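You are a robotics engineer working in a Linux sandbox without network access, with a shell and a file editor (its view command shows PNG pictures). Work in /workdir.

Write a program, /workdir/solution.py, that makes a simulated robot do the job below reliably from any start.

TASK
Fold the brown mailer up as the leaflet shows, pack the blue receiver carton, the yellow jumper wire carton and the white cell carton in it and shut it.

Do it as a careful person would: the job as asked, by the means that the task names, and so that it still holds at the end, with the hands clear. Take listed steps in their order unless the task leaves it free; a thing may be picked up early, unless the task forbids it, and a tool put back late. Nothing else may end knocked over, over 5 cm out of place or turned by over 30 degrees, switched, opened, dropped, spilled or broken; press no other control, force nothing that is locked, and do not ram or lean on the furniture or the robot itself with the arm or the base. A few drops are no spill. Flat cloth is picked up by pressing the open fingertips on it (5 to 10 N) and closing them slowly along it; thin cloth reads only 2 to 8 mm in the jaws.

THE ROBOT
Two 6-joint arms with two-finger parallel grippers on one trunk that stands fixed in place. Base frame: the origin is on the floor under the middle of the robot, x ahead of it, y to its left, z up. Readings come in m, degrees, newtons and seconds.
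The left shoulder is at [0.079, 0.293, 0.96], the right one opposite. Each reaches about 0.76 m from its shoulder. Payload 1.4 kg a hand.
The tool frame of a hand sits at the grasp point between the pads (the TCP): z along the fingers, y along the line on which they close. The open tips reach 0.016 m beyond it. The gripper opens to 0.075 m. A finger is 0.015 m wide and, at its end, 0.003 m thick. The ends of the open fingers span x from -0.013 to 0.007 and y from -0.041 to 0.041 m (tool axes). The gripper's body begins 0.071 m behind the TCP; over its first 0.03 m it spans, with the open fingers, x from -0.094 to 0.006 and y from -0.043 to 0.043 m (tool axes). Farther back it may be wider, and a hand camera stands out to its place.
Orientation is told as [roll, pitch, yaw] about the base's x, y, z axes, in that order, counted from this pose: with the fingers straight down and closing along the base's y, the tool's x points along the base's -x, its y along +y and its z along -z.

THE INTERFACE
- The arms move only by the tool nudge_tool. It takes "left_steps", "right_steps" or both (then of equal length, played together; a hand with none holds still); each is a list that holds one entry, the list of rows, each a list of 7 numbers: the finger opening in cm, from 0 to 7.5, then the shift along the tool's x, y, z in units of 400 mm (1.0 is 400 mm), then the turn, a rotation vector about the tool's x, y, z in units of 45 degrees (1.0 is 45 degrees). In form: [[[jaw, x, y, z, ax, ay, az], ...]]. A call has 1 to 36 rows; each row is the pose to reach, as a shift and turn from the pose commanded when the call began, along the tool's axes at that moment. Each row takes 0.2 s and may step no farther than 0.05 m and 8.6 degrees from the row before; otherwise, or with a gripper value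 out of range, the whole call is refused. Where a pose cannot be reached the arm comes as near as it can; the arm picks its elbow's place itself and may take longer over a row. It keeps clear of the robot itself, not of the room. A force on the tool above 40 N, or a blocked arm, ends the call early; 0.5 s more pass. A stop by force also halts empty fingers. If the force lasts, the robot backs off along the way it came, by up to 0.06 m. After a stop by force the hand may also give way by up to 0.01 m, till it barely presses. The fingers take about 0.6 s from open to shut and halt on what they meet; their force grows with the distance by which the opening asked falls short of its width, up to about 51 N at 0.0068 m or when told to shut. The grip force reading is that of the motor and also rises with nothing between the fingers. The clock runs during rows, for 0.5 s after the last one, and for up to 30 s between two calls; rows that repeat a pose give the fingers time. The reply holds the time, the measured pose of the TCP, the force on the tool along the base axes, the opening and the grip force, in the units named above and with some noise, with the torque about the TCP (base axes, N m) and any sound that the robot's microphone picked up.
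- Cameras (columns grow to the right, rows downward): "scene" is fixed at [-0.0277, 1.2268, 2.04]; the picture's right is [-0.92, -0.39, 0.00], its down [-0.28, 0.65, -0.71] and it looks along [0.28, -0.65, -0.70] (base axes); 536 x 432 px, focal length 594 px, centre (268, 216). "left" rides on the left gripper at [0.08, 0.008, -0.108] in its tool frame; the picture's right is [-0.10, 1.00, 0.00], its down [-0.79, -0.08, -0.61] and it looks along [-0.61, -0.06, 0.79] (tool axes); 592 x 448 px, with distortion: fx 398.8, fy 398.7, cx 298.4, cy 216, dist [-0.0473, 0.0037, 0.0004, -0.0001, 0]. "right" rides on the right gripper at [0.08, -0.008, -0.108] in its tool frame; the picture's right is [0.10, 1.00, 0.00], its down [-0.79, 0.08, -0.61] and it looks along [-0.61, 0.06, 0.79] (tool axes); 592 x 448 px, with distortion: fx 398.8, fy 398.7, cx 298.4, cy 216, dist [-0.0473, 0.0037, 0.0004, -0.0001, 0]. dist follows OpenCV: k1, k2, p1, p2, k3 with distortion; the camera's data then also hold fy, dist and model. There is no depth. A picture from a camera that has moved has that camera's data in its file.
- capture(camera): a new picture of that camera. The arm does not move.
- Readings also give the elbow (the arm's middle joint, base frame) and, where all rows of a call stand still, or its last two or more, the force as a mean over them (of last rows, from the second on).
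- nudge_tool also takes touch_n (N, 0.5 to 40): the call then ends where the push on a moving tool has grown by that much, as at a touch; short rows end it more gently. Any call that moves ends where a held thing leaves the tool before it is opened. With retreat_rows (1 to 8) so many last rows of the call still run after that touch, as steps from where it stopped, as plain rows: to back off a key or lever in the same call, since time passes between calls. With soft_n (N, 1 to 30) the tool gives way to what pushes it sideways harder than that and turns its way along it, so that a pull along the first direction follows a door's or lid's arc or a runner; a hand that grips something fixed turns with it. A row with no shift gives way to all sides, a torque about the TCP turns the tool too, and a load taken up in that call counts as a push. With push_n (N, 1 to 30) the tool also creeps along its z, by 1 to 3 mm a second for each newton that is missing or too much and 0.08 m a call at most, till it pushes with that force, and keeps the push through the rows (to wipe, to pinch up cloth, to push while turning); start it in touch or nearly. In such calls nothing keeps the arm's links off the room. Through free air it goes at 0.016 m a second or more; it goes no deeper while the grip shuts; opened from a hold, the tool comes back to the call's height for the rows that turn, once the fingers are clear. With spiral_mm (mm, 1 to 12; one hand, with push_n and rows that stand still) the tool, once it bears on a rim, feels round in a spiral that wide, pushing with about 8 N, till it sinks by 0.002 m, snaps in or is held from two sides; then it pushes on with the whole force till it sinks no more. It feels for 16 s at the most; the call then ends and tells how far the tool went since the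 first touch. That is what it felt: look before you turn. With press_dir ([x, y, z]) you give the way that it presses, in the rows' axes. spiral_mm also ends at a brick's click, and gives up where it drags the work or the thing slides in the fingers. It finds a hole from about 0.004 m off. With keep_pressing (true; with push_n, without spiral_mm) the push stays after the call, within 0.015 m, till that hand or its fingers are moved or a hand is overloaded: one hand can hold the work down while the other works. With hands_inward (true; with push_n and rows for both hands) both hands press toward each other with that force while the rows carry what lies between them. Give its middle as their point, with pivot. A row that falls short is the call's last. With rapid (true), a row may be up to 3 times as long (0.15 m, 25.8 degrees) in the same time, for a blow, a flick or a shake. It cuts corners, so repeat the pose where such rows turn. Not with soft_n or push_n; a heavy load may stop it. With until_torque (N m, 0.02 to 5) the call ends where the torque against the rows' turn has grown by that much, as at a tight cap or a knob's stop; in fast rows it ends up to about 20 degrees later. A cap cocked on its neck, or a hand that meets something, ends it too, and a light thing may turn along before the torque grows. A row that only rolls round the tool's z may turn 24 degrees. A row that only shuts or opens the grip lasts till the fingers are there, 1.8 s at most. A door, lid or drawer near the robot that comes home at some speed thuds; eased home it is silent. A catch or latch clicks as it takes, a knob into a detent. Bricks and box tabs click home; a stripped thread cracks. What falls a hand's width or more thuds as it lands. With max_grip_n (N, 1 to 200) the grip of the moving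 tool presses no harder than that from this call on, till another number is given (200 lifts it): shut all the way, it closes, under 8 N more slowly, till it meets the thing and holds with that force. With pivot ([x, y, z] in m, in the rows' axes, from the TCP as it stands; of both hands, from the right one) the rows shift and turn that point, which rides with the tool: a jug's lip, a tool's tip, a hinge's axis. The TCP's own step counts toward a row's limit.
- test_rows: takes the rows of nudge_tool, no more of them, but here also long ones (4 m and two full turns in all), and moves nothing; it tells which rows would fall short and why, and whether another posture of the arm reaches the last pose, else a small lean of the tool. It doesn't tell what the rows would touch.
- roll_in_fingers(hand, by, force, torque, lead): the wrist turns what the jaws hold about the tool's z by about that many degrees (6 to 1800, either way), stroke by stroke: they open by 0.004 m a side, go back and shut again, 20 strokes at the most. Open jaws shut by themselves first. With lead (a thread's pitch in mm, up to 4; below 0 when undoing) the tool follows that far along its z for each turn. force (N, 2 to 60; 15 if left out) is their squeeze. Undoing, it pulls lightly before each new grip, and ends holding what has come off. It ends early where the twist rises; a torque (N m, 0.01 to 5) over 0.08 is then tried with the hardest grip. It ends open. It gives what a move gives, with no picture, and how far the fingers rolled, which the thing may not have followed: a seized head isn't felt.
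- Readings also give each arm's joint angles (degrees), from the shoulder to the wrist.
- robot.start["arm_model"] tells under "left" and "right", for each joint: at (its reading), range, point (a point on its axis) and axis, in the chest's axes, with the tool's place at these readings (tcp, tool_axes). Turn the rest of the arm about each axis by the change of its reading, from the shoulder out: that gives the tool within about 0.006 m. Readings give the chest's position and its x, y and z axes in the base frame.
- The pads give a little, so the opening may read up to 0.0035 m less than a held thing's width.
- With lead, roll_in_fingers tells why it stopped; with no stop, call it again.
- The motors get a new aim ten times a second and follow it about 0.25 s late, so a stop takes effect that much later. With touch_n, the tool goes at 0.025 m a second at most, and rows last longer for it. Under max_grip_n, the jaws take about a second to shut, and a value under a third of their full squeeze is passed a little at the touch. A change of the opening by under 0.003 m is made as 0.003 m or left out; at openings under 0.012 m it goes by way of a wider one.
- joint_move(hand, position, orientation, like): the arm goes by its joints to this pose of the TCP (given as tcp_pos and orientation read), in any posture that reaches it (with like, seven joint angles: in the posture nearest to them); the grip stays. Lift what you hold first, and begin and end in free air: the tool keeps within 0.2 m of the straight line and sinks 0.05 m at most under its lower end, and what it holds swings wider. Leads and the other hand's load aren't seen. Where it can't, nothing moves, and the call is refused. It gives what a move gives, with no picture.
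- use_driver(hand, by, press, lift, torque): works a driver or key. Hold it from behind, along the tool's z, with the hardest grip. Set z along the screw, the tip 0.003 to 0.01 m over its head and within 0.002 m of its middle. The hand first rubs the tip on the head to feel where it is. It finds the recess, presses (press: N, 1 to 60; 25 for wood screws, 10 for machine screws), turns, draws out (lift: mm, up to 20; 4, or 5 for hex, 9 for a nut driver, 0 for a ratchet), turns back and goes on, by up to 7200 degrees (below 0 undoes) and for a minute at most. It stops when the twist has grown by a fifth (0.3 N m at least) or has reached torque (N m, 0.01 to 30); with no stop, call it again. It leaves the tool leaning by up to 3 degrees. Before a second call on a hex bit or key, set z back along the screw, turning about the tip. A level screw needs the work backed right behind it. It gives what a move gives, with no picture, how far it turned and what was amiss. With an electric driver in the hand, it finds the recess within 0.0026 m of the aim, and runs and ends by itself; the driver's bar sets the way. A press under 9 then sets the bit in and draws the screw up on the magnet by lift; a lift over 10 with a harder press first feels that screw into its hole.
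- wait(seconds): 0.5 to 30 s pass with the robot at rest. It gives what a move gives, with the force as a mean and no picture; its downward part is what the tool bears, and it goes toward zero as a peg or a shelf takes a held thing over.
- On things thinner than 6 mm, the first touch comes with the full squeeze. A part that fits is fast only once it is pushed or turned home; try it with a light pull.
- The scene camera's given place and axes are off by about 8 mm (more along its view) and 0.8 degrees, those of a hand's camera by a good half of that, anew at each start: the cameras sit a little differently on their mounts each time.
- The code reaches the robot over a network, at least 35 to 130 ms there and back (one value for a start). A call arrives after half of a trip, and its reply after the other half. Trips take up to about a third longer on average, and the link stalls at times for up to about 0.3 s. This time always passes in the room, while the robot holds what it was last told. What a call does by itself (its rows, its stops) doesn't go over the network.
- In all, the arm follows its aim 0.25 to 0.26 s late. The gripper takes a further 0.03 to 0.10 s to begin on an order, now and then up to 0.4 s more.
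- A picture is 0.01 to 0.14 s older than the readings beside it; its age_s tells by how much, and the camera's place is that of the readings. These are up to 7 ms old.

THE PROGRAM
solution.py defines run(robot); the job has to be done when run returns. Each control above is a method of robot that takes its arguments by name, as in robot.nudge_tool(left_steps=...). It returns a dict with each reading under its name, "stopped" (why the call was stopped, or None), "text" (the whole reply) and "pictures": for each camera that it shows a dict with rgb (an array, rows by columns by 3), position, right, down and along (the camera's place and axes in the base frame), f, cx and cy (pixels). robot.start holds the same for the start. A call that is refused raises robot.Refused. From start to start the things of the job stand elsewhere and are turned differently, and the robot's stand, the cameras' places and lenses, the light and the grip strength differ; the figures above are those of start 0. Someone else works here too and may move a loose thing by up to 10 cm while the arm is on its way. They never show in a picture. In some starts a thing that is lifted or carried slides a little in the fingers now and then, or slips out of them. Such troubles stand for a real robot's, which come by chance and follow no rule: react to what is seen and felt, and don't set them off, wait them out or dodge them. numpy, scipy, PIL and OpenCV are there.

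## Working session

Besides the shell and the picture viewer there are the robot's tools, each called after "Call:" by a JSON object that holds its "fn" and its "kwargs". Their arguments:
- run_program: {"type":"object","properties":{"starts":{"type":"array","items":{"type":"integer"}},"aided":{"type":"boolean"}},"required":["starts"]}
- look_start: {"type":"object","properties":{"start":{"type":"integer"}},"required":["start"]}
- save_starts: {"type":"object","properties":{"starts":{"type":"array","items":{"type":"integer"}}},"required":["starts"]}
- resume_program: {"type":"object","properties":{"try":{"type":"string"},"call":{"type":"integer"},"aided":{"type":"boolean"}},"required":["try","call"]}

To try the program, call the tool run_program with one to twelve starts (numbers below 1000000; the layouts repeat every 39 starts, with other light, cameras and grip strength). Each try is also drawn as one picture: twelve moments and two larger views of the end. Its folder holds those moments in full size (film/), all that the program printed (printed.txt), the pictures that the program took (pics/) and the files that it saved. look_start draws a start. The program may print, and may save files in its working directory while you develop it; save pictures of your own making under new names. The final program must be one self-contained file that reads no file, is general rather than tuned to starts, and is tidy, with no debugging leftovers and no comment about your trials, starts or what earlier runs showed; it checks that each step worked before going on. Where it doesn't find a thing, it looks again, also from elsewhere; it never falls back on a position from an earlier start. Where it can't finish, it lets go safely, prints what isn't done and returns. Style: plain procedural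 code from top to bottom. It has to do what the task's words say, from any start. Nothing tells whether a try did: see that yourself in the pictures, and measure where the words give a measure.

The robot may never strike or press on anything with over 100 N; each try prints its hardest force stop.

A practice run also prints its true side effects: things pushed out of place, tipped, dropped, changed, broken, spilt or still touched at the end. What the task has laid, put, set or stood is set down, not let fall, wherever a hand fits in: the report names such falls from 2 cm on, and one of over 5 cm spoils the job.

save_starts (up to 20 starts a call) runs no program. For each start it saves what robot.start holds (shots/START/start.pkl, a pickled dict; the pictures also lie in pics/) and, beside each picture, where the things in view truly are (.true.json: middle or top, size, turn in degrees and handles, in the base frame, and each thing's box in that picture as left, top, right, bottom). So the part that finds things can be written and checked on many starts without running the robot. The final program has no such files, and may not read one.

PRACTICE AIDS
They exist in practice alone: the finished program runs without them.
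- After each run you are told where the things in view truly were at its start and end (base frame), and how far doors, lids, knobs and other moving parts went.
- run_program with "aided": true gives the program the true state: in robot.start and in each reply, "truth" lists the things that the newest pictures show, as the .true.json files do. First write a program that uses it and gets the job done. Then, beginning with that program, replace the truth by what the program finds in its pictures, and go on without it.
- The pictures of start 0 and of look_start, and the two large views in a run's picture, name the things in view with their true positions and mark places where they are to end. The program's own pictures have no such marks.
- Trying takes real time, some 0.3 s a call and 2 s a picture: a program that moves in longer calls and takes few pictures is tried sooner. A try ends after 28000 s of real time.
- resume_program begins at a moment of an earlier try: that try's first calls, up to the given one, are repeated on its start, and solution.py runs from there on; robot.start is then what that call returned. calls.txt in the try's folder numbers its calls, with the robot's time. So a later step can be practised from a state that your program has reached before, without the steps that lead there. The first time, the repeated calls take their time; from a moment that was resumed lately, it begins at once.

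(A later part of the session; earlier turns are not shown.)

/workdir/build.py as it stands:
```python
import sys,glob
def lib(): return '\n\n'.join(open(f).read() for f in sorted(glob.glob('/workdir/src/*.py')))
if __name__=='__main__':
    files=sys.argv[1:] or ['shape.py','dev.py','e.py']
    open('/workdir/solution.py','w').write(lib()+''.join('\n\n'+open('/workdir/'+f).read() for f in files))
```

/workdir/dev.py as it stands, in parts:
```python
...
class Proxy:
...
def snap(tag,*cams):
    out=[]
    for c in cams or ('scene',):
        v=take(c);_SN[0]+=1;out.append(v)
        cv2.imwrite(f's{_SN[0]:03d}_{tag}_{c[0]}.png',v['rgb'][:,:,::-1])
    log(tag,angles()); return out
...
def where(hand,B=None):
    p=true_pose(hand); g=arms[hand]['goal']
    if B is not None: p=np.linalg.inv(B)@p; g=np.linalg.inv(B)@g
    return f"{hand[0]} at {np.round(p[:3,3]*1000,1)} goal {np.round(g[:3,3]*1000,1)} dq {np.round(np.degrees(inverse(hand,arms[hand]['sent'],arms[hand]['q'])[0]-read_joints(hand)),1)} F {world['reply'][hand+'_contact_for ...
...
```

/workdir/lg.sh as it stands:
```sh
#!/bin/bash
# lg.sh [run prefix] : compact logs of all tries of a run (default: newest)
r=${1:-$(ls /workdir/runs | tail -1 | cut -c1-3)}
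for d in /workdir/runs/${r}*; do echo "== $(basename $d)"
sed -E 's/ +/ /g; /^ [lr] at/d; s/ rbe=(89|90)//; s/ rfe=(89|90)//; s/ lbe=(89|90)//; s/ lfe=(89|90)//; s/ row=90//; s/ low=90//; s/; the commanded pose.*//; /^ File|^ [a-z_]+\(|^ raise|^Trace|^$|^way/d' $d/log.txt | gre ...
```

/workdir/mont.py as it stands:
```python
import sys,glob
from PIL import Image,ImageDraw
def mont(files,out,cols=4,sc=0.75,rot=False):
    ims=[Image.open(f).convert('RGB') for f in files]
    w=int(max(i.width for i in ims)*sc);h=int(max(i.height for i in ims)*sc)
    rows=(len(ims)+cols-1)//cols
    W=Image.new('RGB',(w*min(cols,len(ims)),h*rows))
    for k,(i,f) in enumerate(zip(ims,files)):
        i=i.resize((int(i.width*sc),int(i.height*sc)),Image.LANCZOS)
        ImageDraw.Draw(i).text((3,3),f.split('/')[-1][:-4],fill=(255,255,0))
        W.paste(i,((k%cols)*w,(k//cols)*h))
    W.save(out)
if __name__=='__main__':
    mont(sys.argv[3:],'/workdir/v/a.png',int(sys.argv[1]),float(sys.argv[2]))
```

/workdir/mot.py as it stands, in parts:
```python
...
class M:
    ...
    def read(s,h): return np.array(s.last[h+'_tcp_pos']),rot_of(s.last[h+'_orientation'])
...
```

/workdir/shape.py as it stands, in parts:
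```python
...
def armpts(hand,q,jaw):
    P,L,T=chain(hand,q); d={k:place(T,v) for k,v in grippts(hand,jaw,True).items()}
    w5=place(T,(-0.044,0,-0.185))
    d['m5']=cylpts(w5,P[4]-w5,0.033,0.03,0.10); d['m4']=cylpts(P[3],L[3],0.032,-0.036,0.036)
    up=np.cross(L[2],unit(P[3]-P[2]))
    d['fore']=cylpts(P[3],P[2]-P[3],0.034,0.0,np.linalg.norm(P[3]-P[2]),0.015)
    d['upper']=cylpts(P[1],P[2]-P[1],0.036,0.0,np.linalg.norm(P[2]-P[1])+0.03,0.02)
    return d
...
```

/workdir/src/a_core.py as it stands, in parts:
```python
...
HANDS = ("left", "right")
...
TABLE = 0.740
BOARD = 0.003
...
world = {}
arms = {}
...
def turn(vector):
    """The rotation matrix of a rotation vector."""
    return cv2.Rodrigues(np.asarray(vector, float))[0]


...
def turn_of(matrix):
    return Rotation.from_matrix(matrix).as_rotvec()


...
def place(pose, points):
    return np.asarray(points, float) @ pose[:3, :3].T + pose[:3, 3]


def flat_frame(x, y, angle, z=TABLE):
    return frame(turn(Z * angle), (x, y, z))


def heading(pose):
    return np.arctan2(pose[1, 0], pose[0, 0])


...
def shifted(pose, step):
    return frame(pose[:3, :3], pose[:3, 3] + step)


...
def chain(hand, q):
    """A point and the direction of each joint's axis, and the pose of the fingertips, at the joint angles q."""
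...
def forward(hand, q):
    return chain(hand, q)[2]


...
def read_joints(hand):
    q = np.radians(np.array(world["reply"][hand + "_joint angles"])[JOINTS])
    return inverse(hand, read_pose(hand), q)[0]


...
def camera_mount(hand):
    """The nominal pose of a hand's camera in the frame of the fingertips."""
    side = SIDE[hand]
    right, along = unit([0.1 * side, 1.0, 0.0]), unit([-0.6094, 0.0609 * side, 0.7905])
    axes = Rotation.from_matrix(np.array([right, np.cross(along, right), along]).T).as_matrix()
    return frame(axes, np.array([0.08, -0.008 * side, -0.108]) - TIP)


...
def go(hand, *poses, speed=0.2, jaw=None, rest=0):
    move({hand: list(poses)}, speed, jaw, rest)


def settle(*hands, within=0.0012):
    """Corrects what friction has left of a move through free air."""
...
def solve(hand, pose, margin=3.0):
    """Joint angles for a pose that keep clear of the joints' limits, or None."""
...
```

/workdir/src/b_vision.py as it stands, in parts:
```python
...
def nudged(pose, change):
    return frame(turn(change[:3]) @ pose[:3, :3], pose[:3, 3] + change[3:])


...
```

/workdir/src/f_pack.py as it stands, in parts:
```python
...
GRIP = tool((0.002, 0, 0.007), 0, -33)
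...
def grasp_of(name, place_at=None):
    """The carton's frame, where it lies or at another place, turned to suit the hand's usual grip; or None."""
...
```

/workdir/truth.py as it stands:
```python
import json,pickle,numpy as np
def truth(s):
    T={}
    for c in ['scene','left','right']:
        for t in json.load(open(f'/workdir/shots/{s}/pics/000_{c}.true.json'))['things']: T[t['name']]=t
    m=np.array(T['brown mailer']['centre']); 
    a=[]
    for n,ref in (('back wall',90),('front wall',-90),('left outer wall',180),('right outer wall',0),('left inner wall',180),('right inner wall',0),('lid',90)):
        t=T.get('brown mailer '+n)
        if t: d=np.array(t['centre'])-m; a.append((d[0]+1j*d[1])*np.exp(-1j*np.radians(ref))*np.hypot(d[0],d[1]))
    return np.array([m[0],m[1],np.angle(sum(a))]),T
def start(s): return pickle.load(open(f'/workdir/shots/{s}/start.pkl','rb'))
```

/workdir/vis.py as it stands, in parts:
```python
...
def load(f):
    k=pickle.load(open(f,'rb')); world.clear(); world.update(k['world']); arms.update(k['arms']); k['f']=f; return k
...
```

```bash
cd /workdir && N=150 W=200 ./lg.sh 096
```

```text
== 096_start29
 fit 0.85
look l err [ 7.1 -0.8] 0.3 moved [4. 1.]
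 fit 0.97
look r err [1. 3.3] 0.5 moved [-33. 64.]
 carton yellow 0.41
 carton yellow 0.48
carton yellow [0.412 0.077 0.753] err [ 18.8 -12. ] 82.5
 yellow [ -0. -42.] 15 0.751 0 est [ 16. -59.] 97 age 0
 carton blue 0.82
carton blue [ 0.349 -0.18 0.74 ] err [-6.3 -4. ] -0.5
 carton blue 0.85
carton blue [ 0.356 -0.175 0.734] err [0.4 1.8] 0.5
 ?? right stop 0 is -3 mm under the table
 ! 1076 stopped in row 3 (right hand): the force on the tool passed its limit at 40 N (the readings are from after the stop)
HINDERED pack stopped in row 3 (right hand): the force on the tool passed its limit at 40 N (the readings are from after the stop)
 fit 0.93
look l err [ 2.5 -2.2] -0.1 moved [13. -5.]
 fit 0.88
look l err [ 6.5 -1.2] 0.6 moved [5. 1.]
 fit 0.99
look r err [1.4 3. ] 1.1 moved [-31. 66.]
 carton yellow 0.44
 carton yellow 0.43
 carton yellow 0.4
 yellow [ 1. -46.] 17 0.751 0 est [ 16. -59.] 97 age 0
 carton blue 0.85
carton blue [ 0.357 -0.175 0.734] err [2. 0.8] -0.5
 ?? right stop 0 is -3 mm under the table
 ! 1121 stopped in row 3 (right hand): the force on the tool passed its limit at 41 N (the readings are from after the stop)
HINDERED pack stopped in row 3 (right hand): the force on the tool passed its limit at 41 N (the readings are from after the stop)
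 fit 0.87
look l err [ 4.6 -3. ] -0.7 moved [ -0. -16.]
 fit 0.86
look l err [ 4.4 -1.2] 0.2 moved [0. 3.]
 fit 0.99
look r err [0.1 2.8] 0.8 moved [-9. 65.]
 carton yellow 0.4
 carton yellow 0.36
 carton yellow 0.34
 yellow [ 2. -52.] 17 0.751 0 est [ 16. -59.] 97 age 0
 carton blue 0.85
carton blue [ 0.357 -0.176 0.734] err [1.5 0.5] -0.5
 ?? right stop 0 is -3 mm under the table
 ! 1164 stopped in row 3 (right hand): the force on the tool passed its limit at 40 N (the readings are from after the stop)
HINDERED pack stopped in row 3 (right hand): the force on the tool passed its limit at 40 N (the readings are from after the stop)
 fit 0.83
look l err [ 2.5 -2.2] -0.7 moved [ 5. -6.]
 fit 0.84
look l err [ 6.1 -0.5] 0.6 moved [3. 1.]
 fit 0.97
look r err [0.4 2.6] 0.7 moved [-33. 62.]
 carton yellow 0.37
 carton yellow 0.36
 carton yellow 0.32
 yellow [ 2. -55.] 14 0.751 0 est [ 16. -59.] 97 age 0
 carton blue 0.85
carton blue [ 0.356 -0.176 0.734] err [0.6 0.1] -0.5
 ?? right stop 0 is -3 mm under the table
 ! 1210 stopped in row 2 (right hand): the force on the tool passed its limit at 41 N (the readings are from after the stop)
HINDERED pack stopped in row 2 (right hand): the force on the tool passed its limit at 41 N (the readings are from after the stop)
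 fit 0.84
look l err [ 2.9 -2. ] -0.5 moved [ 1. -5.]
 fit 0.85
look l err [ 3.8 -0.9] 0.5 moved [-0. -0.]
 fit 0.97
look r err [0.2 2.5] 0.4 moved [-8. 68.]
 carton yellow 0.33
 carton yellow 0.31
 carton yellow 0.31
 yellow [ 3. -56.] 12 0.751 0 est [ 16. -59.] 97 age 0
 carton blue 0.85
carton blue [ 0.357 -0.176 0.734] err [1.5 0.5] -0.5
 ?? right stop 0 is -3 mm under the table
 ?? right stop 0 is -3 mm under the table
picked blue 0.0409
 ?? arms 25 mm apart f- m5; commanded 15 f- m5
ASTRAY right [ 0.1 7.8 -16.6 13.5 -3. 2. ]
touch 3.1
down bw=91 fw=90 liw=93 lwt=86 riw=97 rlwg=-1 rwt=82 | [0.413, 0.133, 0.741] -87.0 t0
 ?? arms 25 mm apart f- m5; commanded 23 f- m5
 fit 0.86
look l err [ 7. -1.1] 0.3 moved [ 9. -5.]
ASTRAY right [ 0.2 -1.4 -2.6 0.6 0.4 0.1]
 fit 0.97
look r err [0.3 2.7] 0.6 moved [-12. 64.]
 carton yellow 0.34
 carton yellow 0.33
 carton yellow 0.31
 carton blue 0.83
carton blue [0.399 0.156 0.743] err [-0.3 5.1] 0.5
 yellow [ 3. -57.] 10 0.751 0 est [ 16. -59.] 97 age 0
 blue [-14. 27.] 1 0.751 0 est [-14. 30.] 1 age 0
touch 5.2
 fit 0.87
look l err [ 6.9 -1.7] 0.4 moved [ 2. -2.]
 fit 0.98
look r err [0.2 2.5] 0.8 moved [-28. 44.]
 carton yellow 0.39
 carton yellow 0.38
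 carton yellow 0.31
 carton blue 0.85
carton blue [0.375 0.159 0.743] err [-1.7 5.9] -0.5
 yellow [ 4. -59.] 7 0.751 0 est [ 16. -59.] 97 age 0
 blue [-12. 46.] 2 0.751 0 est [-13. 50.] 1 age 0
drag white [ 0.5373 -0.1487 0.758 ] [ 0.4946 -0.1503 0.758 ]
touch 1.4
 carton white 0.91
carton white [ 0.536 -0.148 0.74 ] err [-6. -2.8] 0.5
HINDERED pack the front wall isn't between the fingers
 fit 0.98
look l err [ 2.5 -2.2] 0.0 moved [41. -5.]
 fit 0.95
look l err [ 3.3 -0.6] 0.5 moved [0. 2.]
 fit 0.99
look r err [0.2 2.9] 0.7 moved [-9. 65.]
 carton yellow 0.33
 carton yellow 0.32
 carton blue 0.85
carton blue [0.399 0.184 0.743] err [-1.3 5.9] -0.5
 yellow [ 8. -61.] 3 0.751 0 est [ 16. -59.] 97 age 0
 blue [-6. 45.] 4 0.751 0 est [-7. 48.] 2 age 0
touch 5.9
 fit 0.85
look l err [ 6.8 -1.1] 0.3 moved [ 6. -2.]
 fit 0.98
look r err [0.2 3. ] 1.1 moved [-29. 63.]
 carton yellow 0.31
 carton blue 0.85
carton blue [0.385 0.187 0.743] err [-1.7 7.1] -0.5
 yellow [ 10. -63.] 0 0.751 0 est [ 16. -59.] 97 age 0
 blue [-6. 52.] 5 0.751 0 est [-7. 57.] 3 age 0
drag white [ 0.5361 -0.1483 0.758 ] [ 0.4946 -0.1503 0.758 ]
touch 1.7
 carton white 0.78
carton white [ 0.512 -0.156 0.74 ] err [-2.5 -1.9] 0.5
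 fit 0.85
look l err [ 7. -0.8] 0.2 moved [ 6. -9.]
 fit 0.98
look r err [-0.3 2.8] 0.4 moved [-10. 67.]
 carton yellow 0.32
 carton blue 0.84
carton blue [0.401 0.18 0.743] err [-1.2 5.1] 0.5
 yellow [ 10. -63.] 0 0.751 0 est [ 16. -59.] 97 age 0
 blue [-8. 51.] 5 0.751 0 est [-8. 54.] 5 age 0
 carton white 0.65
carton white [ 0.514 -0.154 0.74 ] err [-0.4 -0.2] 2.5
 ~~~~~~~~~~~~~~~~~~~~~^^
 ~~~~^^
<run_path>.Unfinished: not packed: the white carton
fail bw=91 fw=90 liw=93 lwt=86 riw=97 rlwg=-1 rwt=83 tf=1 | [0.414, 0.125, 0.741] -84.0 t0
```

```bash
cd /workdir && N=1000 W=200 ./lg.sh 096 | head -70; ls runs/096_start29 | head -80 | tr '\n' ' '
```

```text
== 096_start29
restored 460 0.2
ASTRAY right [-4. -1.7 4.3 -6.2 -7.6 -3.7]
 fit 0.9
look l err [ 4.5 -0.6] 0.2 moved [2. 1.]
ASTRAY right [ 0.3 -0.7 -3. 1. -0. -0.2]
 fit 0.97
look r err [0.5 2.6] 0.6 moved [-25. 70.]
 carton yellow 0.86
carton yellow [ 0.426 -0.143 0.738] err [-3.8 2.8] -0.5
picked yellow 0.0374
 ?? arms 24 mm apart f- m5; commanded 20 f- m5
touch 1.0
down bw=90 fw=89 liw=93 llwg=-1 lwt=87 riw=97 rwt=82 | [0.392, 0.138, 0.741] -76.0 t0
 ?? arms 22 mm apart f- m5; commanded 25 f- m5
 fit 0.95
look l err [ 6.4 -0.4] -0.0 moved [ 5. -5.]
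ASTRAY right [-0.2 -3. 1.2 -0.3 0.7 0.2]
 fit 0.98
look r err [-0. 3.3] 0.4 moved [-9. 63.]
 carton yellow 0.76
carton yellow [0.41 0.155 0.743] err [-0.7 5.3] 0.5
 yellow [-2. 26.] -4 0.751 0 est [-2. 28.] -4 age 0
drag blue [ 0.3262 -0.1803 0.757 ] [ 0.3446 -0.1803 0.757 ]
touch -0.7
 carton blue 0.82
carton blue [ 0.346 -0.179 0.74 ] err [-9.4 -2.2] 0.5
 fit 0.96
look l err [ 4.3 -0.1] -0.1 moved [ 2. -3.]
 fit 0.97
look r err [-0.2 2.7] 0.6 moved [-9. 66.]
 carton yellow 0.76
carton yellow [0.41 0.155 0.743] err [-0.8 4.3] -0.5
 yellow [-2. 21.] -2 0.751 0 est [-2. 23.] -3 age 0
 carton blue 0.85
carton blue [ 0.356 -0.176 0.734] err [0.6 0.1] -0.5
 ?? right stop 0 is -3 mm under the table
 ! 581 stopped in row 3 (right hand): the force on the tool passed its limit at 40 N (the readings are from after the stop)
HINDERED pack stopped in row 3 (right hand): the force on the tool passed its limit at 40 N (the readings are from after the stop)
 fit 0.93
look l err [ 2.6 -1.6] -0.4 moved [ 3. -4.]
 fit 0.88
look l err [ 6.8 -1.2] 0.3 moved [7. 0.]
 fit 0.96
look r err [-1.4 0.2] 0.3 moved [-27. 45.]
 carton yellow 0.77
carton yellow [0.401 0.139 0.743] err [1.2 6.2] 0.5
 yellow [-1. 18.] -2 0.751 0 est [ 2. 24.] -2 age 0
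 carton blue 0.85
carton blue [ 0.356 -0.176 0.734] err [0.9 0.7] -0.5
 ?? right stop 0 is -3 mm under the table
 ! 630 stopped in row 3 (right hand): the force on the tool passed its limit at 40 N (the readings are from after the stop)
HINDERED pack stopped in row 3 (right hand): the force on the tool passed its limit at 40 N (the readings are from after the stop)
 fit 0.93
look l err [ 3. -2.4] -0.5 moved [ 9. -14.]
 fit 0.9
look l err [ 6.5 -1.3] 0.4 moved [6. 1.]
 fit 0.97
look r err [0.6 2.4] 0.6 moved [-26. 45.]
 carton yellow 0.77
carton yellow [0.395 0.139 0.743] err [0.3 5.8] 0.5
 yellow [-3. 19.] -1 0.751 0 est [-3. 23.] -1 age 0
 carton blue 0.85
carton blue [ 0.357 -0.175 0.734] err [1.3 0.9] -0.5
 ?? right stop 0 is -3 mm under the table
 ! 671 stopped in row 2 (right hand): the force on the tool passed its limit at 43 N (the readings are from after the stop)
HINDERED pack stopped in row 2 (right hand): the force on the tool passed its limit at 43 N (the readings are from after the stop)
 fit 0.89
look l err [ 3. -2.5] -0.2 moved [ 6. -17.]
 fit 0.87
calls.txt film film.png k001.pkl k002.pkl k003.pkl k005.pkl k006.pkl k007.pkl k008.pkl k009.pkl k010.pkl k011.pkl k012.pkl k013.pkl k014.pkl k015.pkl k016.pkl k017.pkl k018.pkl k019.pkl k020.pkl k021.pkl k022.pkl k023.pkl k024.pkl k025.pkl k026.pkl k027.pkl k028.pkl k029.pkl k030.pkl k031.pkl k032.pkl k033.pkl k034.pkl k035.pkl k036.pkl k037.pkl k038.pkl k039.pkl k040.pkl k041.pkl k042.pkl k043.pkl k044.pkl k045.pkl k046.pkl k047.pkl k048.pkl k049.pkl k050.pkl k051.pkl k052.pkl k053.pkl k054.pkl k055.pkl k056.pkl k057.pkl k058.pkl k059.pkl k060.pkl k061.pkl k062.pkl k063.pkl k064.pkl k065.pkl k066.pkl k067.pkl k068.pkl k069.pkl k070.pkl k071.pkl k072.pkl k073.pkl k074.pkl k075.pkl k076.pkl k077.pkl k078.pkl 
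```

View /workdir/runs/096_start29/film.png

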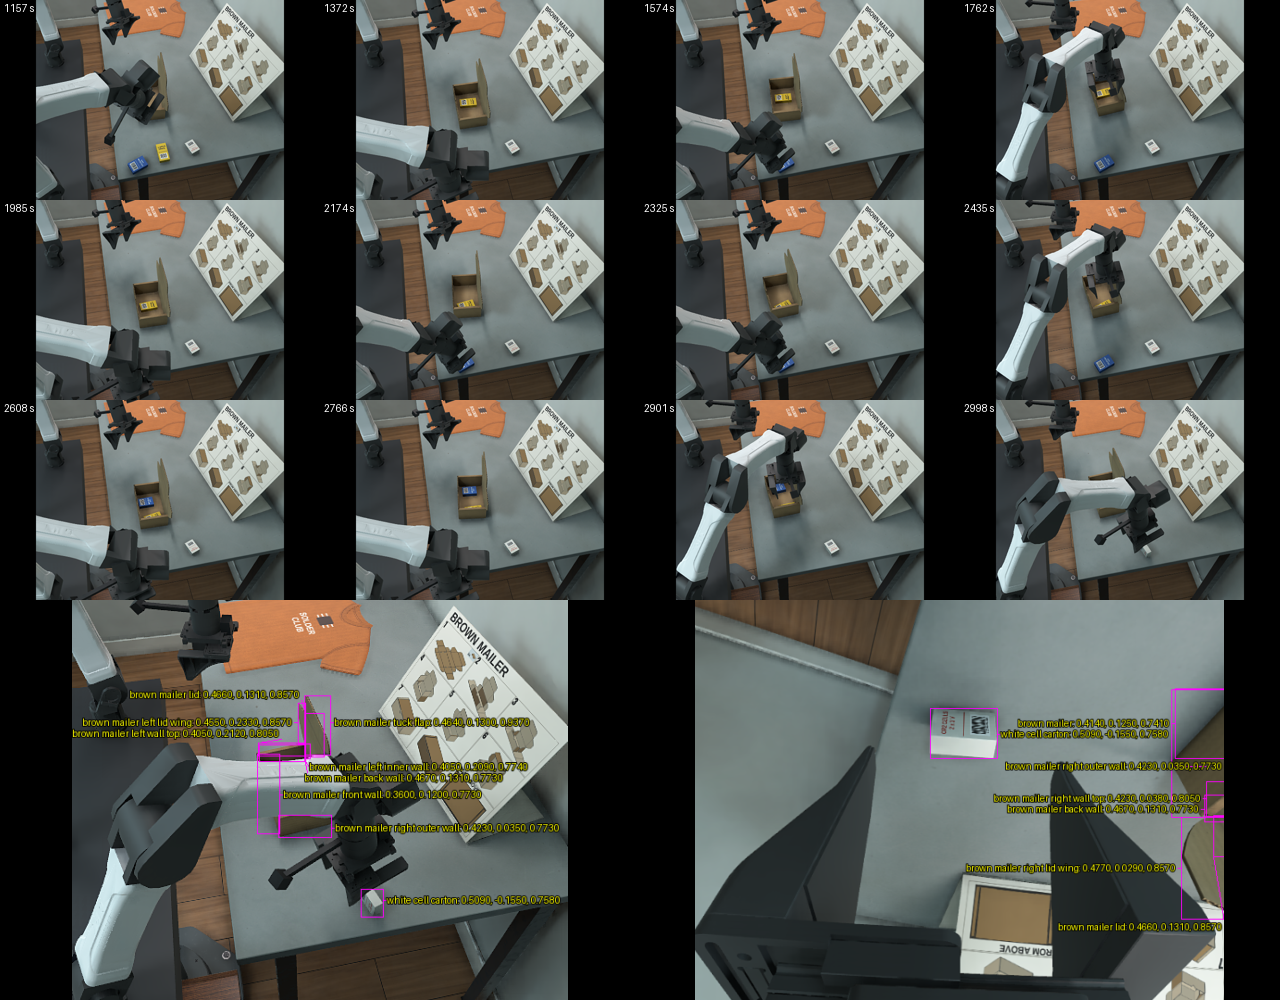

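```bash
cd /workdir && grep -n "way" runs/096_start29/log.txt | head -12; sed -n '468,500p;572,583p' runs/096_start29/calls.txt | cut -c1-110; python3 - <<'E'
import pickle,glob
for f in sorted(glob.glob('/workdir/runs/096_start29/k0*.pkl'))[:14]:
    try:
        d=pickle.load(open(f,'rb')); print(f[-8:],d['tag'],d['n'])
    except Exception as e: print(f,e)
E
```

```text
5:way right [0. 0. 0. 0. 0.]
12:way right [0.     0.0234 0.     0.     0.0234]
18:way right [0.     0.0234 0.     0.0234 0.    ]
28:way right [0.0015 0.0016 0.     0.0016 0.    ]
48:way right [0. 0. 0. 0. 0.]
63:way right [0. 0. 0. 0. 0.]
78:way right [0. 0. 0. 0. 0.]
94:way right [0. 0. 0. 0. 0.]
100:way right [0.     0.0015 0.     0.0015 0.    ]
110:way right [0. 0. 0. 0. 0.]
131:way right [0.0047 0.0097 0.     0.0097 0.    ]
141:way right [0. 0. 0. 0. 0.]
468 1172.0 s nudge_tool
469 1175.2 s nudge_tool
470 1177.1 s nudge_tool
471 1178.3 s nudge_tool
472 1179.5 s nudge_tool
473 1180.7 s nudge_tool
474 1182.0 s nudge_tool
475 1183.8 s nudge_tool
476 1185.2 s nudge_tool
477 1186.6 s nudge_tool
478 1188.3 s nudge_tool
479 1191.8 s nudge_tool
480 1191.9 s capture
481 1192.0 s capture
482 1195.9 s nudge_tool
483 1200.5 s nudge_tool
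484 1201.4 s joint_move
485 1202.6 s nudge_tool
486 1202.7 s capture
487 1202.8 s capture
488 1213.9 s capture
489 1217.0 s nudge_tool
490 1218.7 s nudge_tool
491 1218.8 s capture
492 1222.1 s nudge_tool
493 1223.3 s nudge_tool
494 1224.5 s nudge_tool
495 1225.7 s nudge_tool
496 1226.9 s nudge_tool
497 1228.2 s nudge_tool
498 1231.7 s nudge_tool
499 1233.1 s nudge_tool
500 1240.4 s nudge_tool
572 1380.0 s capture
573 1389.4 s capture
574 1394.8 s nudge_tool
575 1396.2 s nudge_tool
576 1396.4 s capture
577 1399.8 s nudge_tool
578 1401.0 s nudge_tool
579 1402.2 s nudge_tool
580 1403.5 s nudge_tool
581 1404.7 s nudge_tool
582 1405.5 s joint_move
583 1406.4 s joint_move
k001.pkl look 481
k002.pkl look 487
k003.pkl carton 491
k005.pkl look 532
k006.pkl look 538
k007.pkl carton 539
k008.pkl carton 549
k009.pkl look 568
k010.pkl look 572
k011.pkl carton 573
k012.pkl carton 576
k013.pkl look 592
k014.pkl look 612
k015.pkl look 616
```

```bash
cd /workdir && ls runs/096_start29/s00[1-9]* runs/096_start29/s01[0-2]* | tr '\n' ' '; python3 mont.py 2 1 runs/096_start29/s007_carton_r.png runs/096_start29/s008_carton_r.png runs/096_start29/s012_carton_r.png runs/096_start29/s006_look_s.png
```

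```text
runs/096_start29/s001_look_l.png runs/096_start29/s001_look_s.png runs/096_start29/s002_look_r.png runs/096_start29/s002_look_s.png runs/096_start29/s003_carton_r.png runs/096_start29/s004_down_r.png runs/096_start29/s005_look_l.png runs/096_start29/s005_look_s.png runs/096_start29/s006_look_r.png runs/096_start29/s006_look_s.png runs/096_start29/s007_carton_r.png runs/096_start29/s008_carton_r.png runs/096_start29/s009_look_l.png runs/096_start29/s009_look_s.png runs/096_start29/s010_look_r.png runs/096_start29/s010_look_s.png runs/096_start29/s011_carton_r.png runs/096_start29/s012_carton_r.png 
```

View /workdir/v/a.png

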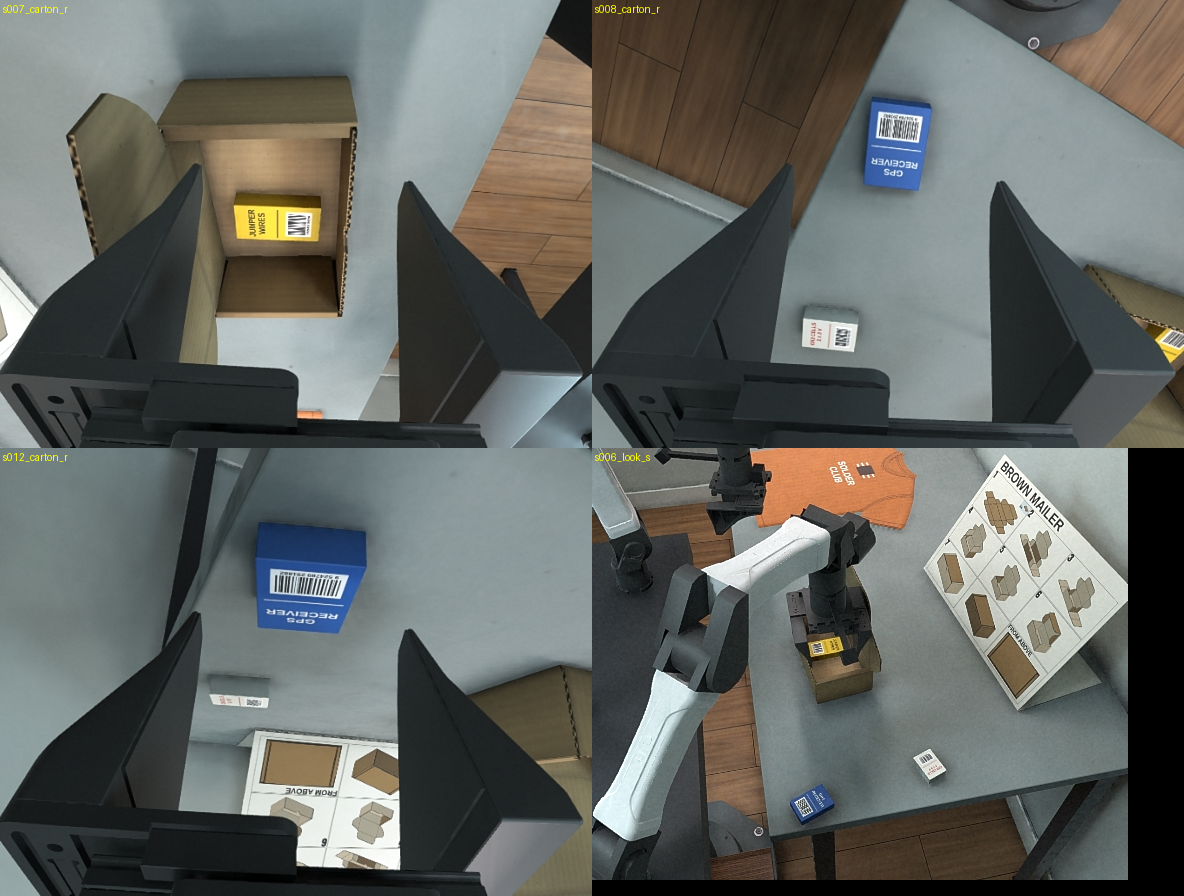

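```bash
cd /workdir && cat off.py; cat > o15.py <<'E'
exec(open('off.py').read())
import pickle
d=pickle.load(open('runs/096_start29/k012.pkl','rb')); world.update(d['world']); arms.update(d['arms'])
c=d['cartons']['blue']; print(c[:3,3],np.degrees(heading(c)))
world['cartons']['blue']=shifted(c,-0.006*Z)
def log(*a): pass
g=grasp_of('blue')@GRIP
for h in (0.035,0.02,0.01,0):
    p=shifted(g,h*Z); q=solve('right',p); print(h,np.degrees(q).round(1))
    A=armpts('right',q,0.064)
    print({k:(v[:,0].min().round(3),(v[:,2].min()-TABLE).round(3)) for k,v in A.items()})
print(np.degrees(arms['right']['range']).T, np.degrees(arms['right']['offset']), arms['right']['shift'])
E
python3 o15.py
```

```text
import build,types
def log(*a): pass
exec(build.lib())
from truth import truth,start
np.set_printoptions(precision=2,suppress=True,linewidth=200)
def begin(s):
    d=start(s); world.clear(); arms.clear(); set_up(types.SimpleNamespace(start=d)); return {n:view_of(n,d['pictures'][n]) for n in d['pictures']}
import pickle,re
exec(open('/workdir/shape.py').read())
def ck(run,name):
    import glob
    n,w,a=pickle.load(open(glob.glob(f'/workdir/runs/{run if isinstance(run,str) else "%03d_*"%run}/ck_{name}.pkl')[0],'rb')); world.update(w); arms.update(a)
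def marg(hand,P):
    q=solve(hand,P,0)
    if q is None: return '  -  '
    m=np.degrees(np.minimum(q-arms[hand]['range'][:,0],arms[hand]['range'][:,1]-q)); return '%2.0f J%d'%(m.min(),m.argmin()+1)
BOXED={'front':89,'back':89}
for s in '+-': BOXED.update({'front ear'+s:90,'back ear'+s:90,'outer'+s:90,'top'+s:80,'inner'+s:100})
[ 0.36 -0.18  0.74] 21.52782562983568
0.035 [ 21.8  14.3 143.2 -10.5  90.1   0.2]
{'f-': (np.float64(0.319), np.float64(0.032)), 'f+': (np.float64(0.286), np.float64(0.032)), 'body': (np.float64(0.263), np.float64(0.101)), 'cam': (np.float64(0.197), np.float64(0.08)), 'm5': (np.float64(0.303), np.float64(0.201)), 'm4': (np.float64(0.219), np.float64(0.243)), 'fore': (np.float64(0.096), np.float64(0.255)), 'upper': (np.float64(0.028), np.float64(0.214))}
0.02 [ 21.8  17.8 144.  -14.8  90.1   0.2]
{'f-': (np.float64(0.319), np.float64(0.017)), 'f+': (np.float64(0.286), np.float64(0.017)), 'body': (np.float64(0.263), np.float64(0.086)), 'cam': (np.float64(0.197), np.float64(0.065)), 'm5': (np.float64(0.303), np.float64(0.186)), 'm4': (np.float64(0.219), np.float64(0.228)), 'fore': (np.float64(0.109), np.float64(0.242)), 'upper': (np.float64(0.029), np.float64(0.212))}
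0.01 [ 21.8  20.3 144.3 -17.6  90.1   0.2]
{'f-': (np.float64(0.319), np.float64(0.007)), 'f+': (np.float64(0.286), np.float64(0.007)), 'body': (np.float64(0.263), np.float64(0.076)), 'cam': (np.float64(0.197), np.float64(0.055)), 'm5': (np.float64(0.303), np.float64(0.176)), 'm4': (np.float64(0.219), np.float64(0.218)), 'fore': (np.float64(0.118), np.float64(0.234)), 'upper': (np.float64(0.029), np.float64(0.21))}
0 [ 21.8  22.8 144.6 -20.4  90.1   0.2]
{'f-': (np.float64(0.319), np.float64(-0.003)), 'f+': (np.float64(0.286), np.float64(-0.003)), 'body': (np.float64(0.263), np.float64(0.066)), 'cam': (np.float64(0.197), np.float64(0.045)), 'm5': (np.float64(0.303), np.float64(0.166)), 'm4': (np.float64(0.219), np.float64(0.208)), 'fore': (np.float64(0.128), np.float64(0.225)), 'upper': (np.float64(0.03), np.float64(0.209))}
[[-148.  -88.    2.  -88.    2. -118.]
 [ 173.  118.  175.   88.  178.  118.]] [-0.34 -0.3   0.64 -4.53 -1.38 -3.04] [-0.02 -0.    0.  ]
```

```bash
cd /workdir && cat >> dev.py <<'E'
def restore_k(robot,run,k):
    import glob
    d=pickle.load(open(glob.glob(f'/workdir/runs/{run}*/k{k:03d}.pkl')[0],'rb')); world.update(d['world']); arms.update(d['arms'])
    world.update(robot=Proxy(robot,d['n']),reply=robot.start,views=[]); world['robot'].truth=d['truth']; log('restored',d['n']); return d
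def watch(*hands):
    global send
    _s=send
    def send(aims,**k):
        try: _s(aims,**k)
        finally:
            for h in hands:
                if h in aims: log(world['robot'].n,where(h),np.degrees(read_joints(h)+arms[h]['offset']-arms[h]['q']).round(1),world['reply'][h+'_ft_torque'])
E
cat > e.py <<'E'
@guarded
def run(robot):
    d=restore_k(robot,'096',12); watch('right'); name='blue'
    world['cartons'][name]=shifted(d['cartons'][name],-0.006*Z)
    pose = grasp_of(name) @ GRIP
    go("right", shifted(pose, 0.035 * Z), shifted(pose, 0.02 * Z), jaw=0.064, rest=1)
    settle("right")
    for h in (0.016,0.012,0.008,0.004,0):
        go("right", shifted(pose,h*Z), speed=0.06, rest=2)
    snap('x','scene','right')
    go("right", shifted(pose, 0.02 * Z), rest=1)
    settle("right")
    go("right", pose, speed=0.06, rest=1)
E
python3 build.py
```

```text
(no output)
```

Call:
{"fn": "resume_program", "kwargs": {"try": "096_start29", "call": 576, "aided": true}}

```text
start 29: the program ran to its end; ended at 1414 s after 20 calls; force stops 1, the hardest at 40 N; side effects: none; picture: runs/097_start29/film.png
truly, at the start (base frame, m): brown mailer middle [0.444, 0.202, 0.741], turned 136.0 degrees; blue receiver carton middle [0.327, -0.177, 0.748], turned -70.0 degrees; brown mailer inside top [0.441, 0.199, 0.743], turned 136.0 degrees; yellow jumper wire carton middle [0.407, -0.099, 0.748], turned 5.0 degrees; white cell carton middle [0.527, -0.062, 0.749], turned -151.0 degrees; brown mailer right lid wing middle [0.253, 0.15, 0.741], turned to 0.0 degrees (shut 90.0, open 0.0); brown mailer right back ear middle [0.306, 0.218, 0.741], turned to 0.0 degrees (shut 90.0, open 0.0); brown mailer lid middle [0.327, 0.079,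 0.741], turned to -0.0 degrees (shut 90.0, open 0.0); brown mailer back wall middle [0.385, 0.14, 0.741], turned to -0.0 degrees (shut 90.0, open 0.0); brown mailer tuck flap middle [0.272, 0.021, 0.741], turned to -0.0 degrees (shut 90.0, open 0.0); brown mailer right outer wall middle [0.356, 0.287, 0.741], turned to -0.0 degrees (shut 90.0, open 0.0); brown mailer right wall top middle [0.33, 0.311, 0.741], turned to 0.0 degrees (shut 90.0, open 0.0); brown mailer left lid wing middle [0.401, 0.008, 0.741], turned to 0.0 degrees (shut 90.0, open 0.0); brown mailer right inner wall middle [0.306, 0.334, 0.741], turned to 0.0 degrees (shut 90.0, open 0.0); brown mailer left back ear middle [0.467, 0.064, 0.741], turned to 0.0 degrees (shut 90.0, open 0.0); brown mailer right front ear middle [0.422, 0.34, 0.741], turned to -0.0 degrees (shut 90.0, open 0.0)
truly, at the end (base frame, m): brown mailer middle [0.412, 0.13, 0.741], turned -85.0 degrees; blue receiver carton middle [0.35, -0.176, 0.748], turned -69.0 degrees; brown mailer inside top [0.416, 0.131, 0.743], turned -85.0 degrees; yellow jumper wire carton middle [0.409, 0.151, 0.751], turned -87.0 degrees; white cell carton middle [0.539, -0.147, 0.749], turned -161.0 degrees; brown mailer right outer wall middle [0.421, 0.04, 0.773], turned to 89.6 degrees (shut 90.0, open 0.0); brown mailer right inner wall middle [0.42, 0.047, 0.774], turned to 97.3 degrees (shut 90.0, open 0.0); brown mailer right wall top middle [0.42, 0.043, 0.805], turned to 82.0 degrees (shut 90.0, open 0.0); brown mailer left wall top middle [0.403, 0.218, 0.805], turned to 86.7 degrees (shut 90.0, open 0.0); brown mailer left lid wing middle [0.454, 0.237, 0.857], turned to -0.6 degrees (shut 90.0, open 0.0); brown mailer right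 lid wing middle [0.473, 0.033, 0.857], turned to 0.9 degrees (shut 90.0, open 0.0); brown mailer left outer wall middle [0.403, 0.221, 0.773], turned to 89.6 degrees (shut 90.0, open 0.0); brown mailer left inner wall middle [0.404, 0.214, 0.774], turned to 92.6 degrees (shut 90.0, open 0.0); brown mailer front wall middle [0.358, 0.125, 0.773], turned to 89.5 degrees (shut 90.0, open 0.0); brown mailer tuck flap middle [0.461, 0.135, 0.937], turned to 1.4 degrees (shut 90.0, open 0.0); brown mailer lid middle [0.463, 0.135, 0.857], turned to 0.2 degrees (shut 90.0, open 0.0)
truly, parts that move: brown mailer right lid wing turns from 90 (shut) to 0 (open) degrees: 0 at the start, 0 to 0.9 on the way, 0.9 at the end; brown mailer right back ear turns from 90 (shut) to 0 (open) degrees: 0 at the start, 0 to 89.5 on the way, 89.5 at the end; brown mailer lid turns from 90 (shut) to 0 (open) degrees: -0 at the start, -0.1 to 7.8 on the way, 0.2 at the end; brown mailer back wall turns from 90 (shut) to 0 (open) degrees: -0 at the start, -0 to 91.2 on the way, 91.1 at the end; brown mailer tuck flap turns from 90 (shut) to 0 (open) degrees: -0 at the start, -0 to 2.2 on the way, 1.4 at the end; brown mailer right outer wall turns from 90 (shut) to 0 (open) degrees: -0 at the start, -0 to 89.6 on the way, 89.6 at the end; brown mailer right wall top turns from 90 (shut) to 0 (open) degrees: 0 at the start, 0 to 82 on the way, 82 at the end; brown mailer left lid wing turns from 90 (shut) to 0 (open) degrees: 0 at the start, -0.7 to 0 on the way, -0.6 at the end
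```

```bash
cd /workdir && W=220 ./lg.sh
```

```text
== 097_start29
restored 576
577 r at [ 353. -179.7 757. ] goal [ 357.2 -175.6 761. ] dq [-0.1 1. 0.3 -1.1 0.8 0.8] F [-1.0, 0.5, 2.9] [-0.3 0.3 0.6 -0.2 0.2 0.2] [-0.01, 0.07, 0.06]
578 r at [ 356.6 -175.7 761. ] goal [ 357.2 -175.6 761. ] dq [ 0.4 -1.4 -1.1 0.9 -0.8 -0.8] F [-0.1, -1.2, -5.7] [-0. -0.1 -0. 0.2 -0.1 -0.1] [0.0, -0.11, -0.11]
579 r at [ 358.2 -175.1 756.3] goal [ 357.2 -175.6 757. ] dq [ 0.4 1. 0.4 -1.1 -0.7 -0.5] F [-0.7, -0.1, 2.3] [-0.1 0.3 -0.2 -0.2 -0.2 -0.4] [-0.07, 0.07, -0.09]
580 r at [ 355.4 -176.2 751.6] goal [ 357.2 -175.6 753. ] dq [ 0.4 1.2 0.5 -0.9 -0.7 -0.5] F [0.9, -0.3, 3.1] [-0.1 0.1 0.4 -0.3 -0.3 -0.4] [-0.11, 0.08, -0.07]
581 r at [ 355.3 -175.9 747. ] goal [ 357.2 -175.6 749. ] dq [ 0.4 1. 0.6 -1. -0.6 -0.4] F [1.5, 0.0, 4.7] [-0. 0.3 0.3 -0.3 -0.3 -0.5] [-0.06, 0.07, -0.04]
582 r at [ 355.2 -175.9 743.4] goal [ 357.2 -175.6 745. ] dq [ 0.4 1.1 0.6 -1.1 -0.6 -0.4] F [0.8, -0.3, 3.2] [-0. 0.2 0.3 -0.2 -0.3 -0.5] [-0.05, 0.12, -0.03]
 ?? right stop 0 is -3 mm under the table
583 r at [ 355.6 -175.7 742.5] goal [ 357.2 -175.6 741. ] dq [ 0.3 1.9 0.6 -1.6 -0.8 -0.5] F [-1.4, -1.9, 9.3] [ 0. -0.6 0.3 0.3 -0.1 -0.4] [-0.14, 0.03, -0.09]
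x fw=90 liw=93 lwt=87 riw=97 rlwg=1 rwt=82 tf=1 | [0.412, 0.13, 0.741] -85.0 t0
586 r at [ 364.2 -172. 767. ] goal [ 357.2 -175.6 761. ] dq [ 0.3 -1.1 -0.8 1.9 -0.7 -0.5] F [1.4, -0.8, -3.6] [ 0.1 -0.5 -0.5 -0.6 -0.2 -0.3] [0.06, -0.08, -0.02]
587 r at [ 354.2 -176.4 760.1] goal [ 357.2 -175.6 761. ] dq [0.2 1.2 0.8 1. 0.6 0.4] F [1.8, -1.2, 3.4] [ 0.1 -0.1 -0. 0.9 0.3 0.5] [0.07, -0.04, 0.14]
588 r at [ 357.6 -176.2 761.4] goal [ 357.2 -175.6 761. ] dq [-0.2 0.9 0.6 -1.3 -0.7 -0.8] F [0.2, 0.5, 3.4] [-0.2 -0.1 -0.1 0.2 -0.2 -0.1] [-0.1, 0.15, -0.07]
 ?? right stop 0 is -3 mm under the table
 ! 589 stopped in row 3 (right hand): the force on the tool passed its limit at 40 N (the readings are from after the stop)
593 r at [ 352.6 -178.4 742.4] goal [ 352.6 -178.4 742.4] dq [ 0. -0. 0. -0. 0. 0.] F [-1.6, -0.8, 3.2] [0. 0. 0. 0. 0. 0.] [-0.11, -0.17, -0.06]
^^^^^^^^^^^^^^^^^^^^^^^^^^
 ~~~~^^^^^^^^^^^^^^^^^^^^^^^^^^^^^^^^^^^^^^^^^^^^^^^^^^^^^^^^^^^^^^^^^^^^^^^^^^^^^^^^^^^^^^^^^^
 try: _s(aims,**k)
 ~~^^^^^^^^^^
<run_path>.Hindered: stopped in row 3 (right hand): the force on the tool passed its limit at 40 N (the readings are from after the stop)
fail fw=90 liw=93 lwt=87 riw=97 rlwg=1 rwt=82 tf=1 | [0.412, 0.13, 0.741] -85.0 t0
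```

```bash
cd /workdir; grep -h -E "calibrated|absolute|^left \[|^right \[" runs/093*/log.txt | cut -c1-150 | head -16; ls runs/*/ck_placed.pkl | tr '\n' ' '
```

```text
calibrated 9 0.9434307767138767 3.464335139285643 [ 0.4621  0.0809 -1.1522]
left [-0.9337 -0.4905  1.1649 -2.0574  0.3856 -0.9126] [ 0.0496 -0.1057 -0.0157] [ 5.1686  1.5259  0.3022 -1.5342 -6.1306  3.5282]
right [-0.7689 -0.0192  0.4537  2.8243 -0.2754 -1.9722] [-0.1076 -0.0026 -0.1153] [-7.1872 -2.2487  6.3566 14.8896  2.9624 -2.193 ]
absolute [ 5.9 -0.1] -0.1
calibrated 16 1.1160530292553896 3.640506416085719 [ 0.4292  0.1345 -0.0542]
left [-0.5562 -0.2483  0.9558 -1.8352  0.3195 -0.4988] [ 0.0373 -0.3204  0.0098] [ 5.8516  1.5163  0.1998 -1.46   -3.659   4.4367]
right [-0.3398 -0.3272  0.7391  2.9435 -0.3467 -1.634 ] [-0.006   0.1096 -0.0993] [-7.3428 -1.9849  6.0971 16.3729 -0.0431 -3.688 ]
absolute [3.3 1.5] 0.01
calibrated 9 1.0276122294226473 4.7356370402787675 [0.4474 0.2038 2.4023]
left [-0.652  -0.3226  1.3479 -0.3808  1.2294 -1.9027] [ 0.3226 -0.2176 -0.1717] [-1.3675 -3.3874  5.7257  7.1811 -7.0845  4.0837]
right [-0.414  -0.5619  0.2629 -3.6318 -1.4624 -3.7424] [0.61   0.3133 0.463 ] [ -0.4894   0.3573   1.2638 -15.1384   1.0475  -0.1668]
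absolute [3.2 1.8] 1.46
calibrated 17 1.1044952452328285 5.814725207438002 [0.4129 0.1281 0.0162]
left [-0.4126 -0.616   1.9391 -0.7889  1.0543 -2.2792] [ 0.325  -0.3102 -0.1371] [-1.0835 -3.3817  5.6556  8.7188 -4.4913  4.7518]
right [-0.3417 -0.296   0.637  -4.5338 -1.3827 -3.0435] [0.4427 0.4083 0.3888] [ -0.5801  -0.1472   1.0281 -15.7647  -0.3483   2.5948]
absolute [2.5 0.2] 0.53
runs/057_start2/ck_placed.pkl runs/078_start1/ck_placed.pkl runs/078_start8/ck_placed.pkl runs/082_start1/ck_placed.pkl runs/082_start18/ck_placed.pkl runs/082_start4/ck_placed.pkl runs/082_start8/ck_placed.pkl runs/090_start11/ck_placed.pkl runs/090_start12/ck_placed.pkl runs/090_start19/ck_placed.pkl runs/090_start25/ck_placed.pkl runs/090_start29/ck_placed.pkl runs/090_start37/ck_placed.pkl runs/090_start5/ck_placed.pkl runs/090_start6/ck_placed.pkl runs/093_start12/ck_placed.pkl runs/093_start29/ck_placed.pkl runs/093_start37/ck_placed.pkl runs/093_start5/ck_placed.pkl 
```

```bash
cd /workdir && cat > o16.py <<'E'
exec(open('off.py').read())
import pickle,glob,sys
def rawbox(T):
    m=T['brown mailer']; yaw=np.radians(m['yaw']); P=[(0,0)];Q=[m['centre'][:2]]
    for k,p in (('front wall',(0,-0.054)),('back wall',(0,0.054)),('left outer wall',(-0.0909,0)),('right outer wall',(0.0909,0))):
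        t=T.get('brown mailer '+k)
        if t and t['n']==m['n']: P.append(p);Q.append(t['pivot'][:2])
    P=np.array(P);Q=np.array(Q)
    f=least_squares(lambda v:np.r_[((P@turn(Z*v[2])[:2,:2].T+v[:2])-Q).ravel()/0.0003,(v[2]-yaw)/0.005],np.r_[Q[0],yaw]).x
    return flat_frame(*f)
def torques(hand,q):
    P,L,T=chain(hand,q); cs=[(1.2,(P[1]+P[2])/2,2),(1.0,(P[2]+P[3])/2,3),(0.5,(P[3]+P[4])/2,4),(0.9,place(T,(-0.035,0,-0.13)),6)]
    return np.array([sum(m*9.81*(np.cross(L[i],c-P[i])@-Z) for m,c,n in cs if i<n) for i in range(6)])
D=[]
for d in sorted(glob.glob('runs/09[03]_*')):
    try: f=pickle.load(open(d+'/ck_found.pkl','rb')); p=pickle.load(open(d+'/ck_placed.pkl','rb'))
    except Exception: continue
    if any(x[0].split('_')[1]==d.split('_')[1] for x in D): continue
    B=[rawbox(f[1]['_truth']),rawbox(p[1]['_truth'])]
    if len(p[1]['blanks'])!=2: continue
    D.append((d,p[2],[(v['name'],v['q'],B[v['blank']],v['sees']) for v in p[1]['views']]))
pickle.dump(D,open('cal_D.pkl','wb'))
middle=np.array([0,0.03,BOARD])
def fit(A,V,hand,free,fixed=np.zeros(6)):
    arms.update(A); V=[v for v in V if v[0]==hand]; taus=[torques(hand,v[1]) for v in V]; t0=np.mean(taus,0)
    def misses(x):
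        k=fixed.copy(); k[free]+=x[15:]
        mount=nudged(camera_mount(hand),x[6:12]); r=[]
        for (n,q,B,S),t in zip(V,taus):
            e=np.linalg.inv(B)@shifted(forward(hand,q+x[:6]+k*t),x[12:15]-arms[hand]['shift'])@mount@S
            r+=[(place(e,middle)-middle)/0.001,turn_of(e[:3,:3])/0.006]
        return np.concatenate(r+[x[:6]/0.04,x[6:9]/0.006,x[9:12]/0.004,x[12:15]/0.02,x[15:]/0.05])
    f=least_squares(misses,np.zeros(15+len(free)),x_scale=0.01)
    return f.x,np.sqrt(np.mean(f.fun[:6*len(V)].reshape(-1,6)**2,0)),2*f.cost
if __name__=='__main__':
  for d,A,V in D:
    for h in HANDS:
        x,r,c=fit(A,V,h,[]); x2,r2,c2=fit(A,V,h,[1,2,3,4])
        print(d[5:],h[0],r.round(1),round(c),'|',r2.round(1),round(c2),np.degrees(x2[15:]).round(2))
E
python3 o16.py
```

```text
Traceback (most recent call last):
  File "/workdir/o16.py", line 38, in <module>
    x,r,c=fit(A,V,h,[]); x2,r2,c2=fit(A,V,h,[1,2,3,4])
          ~~~^^^^^^^^^^
  File "/workdir/o16.py", line 25, in fit
    arms.update(A); V=[v for v in V if v[0]==hand]; taus=[torques(hand,v[1]) for v in V]; t0=np.mean(taus,0)
                                                          ~~~~~~~^^^^^^^^^^^
  File "/workdir/o16.py", line 12, in torques
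    P,L,T=chain(hand,q); cs=[(1.2,(P[1]+P[2])/2,2),(1.0,(P[2]+P[3])/2,3),(0.5,(P[3]+P[4])/2,4),(0.9,place(T,(-0.035,0,-0.13)),6)]
          ~~~~~^^^^^^^^
  File "<string>", line 101, in chain
KeyError: 'shift'
```

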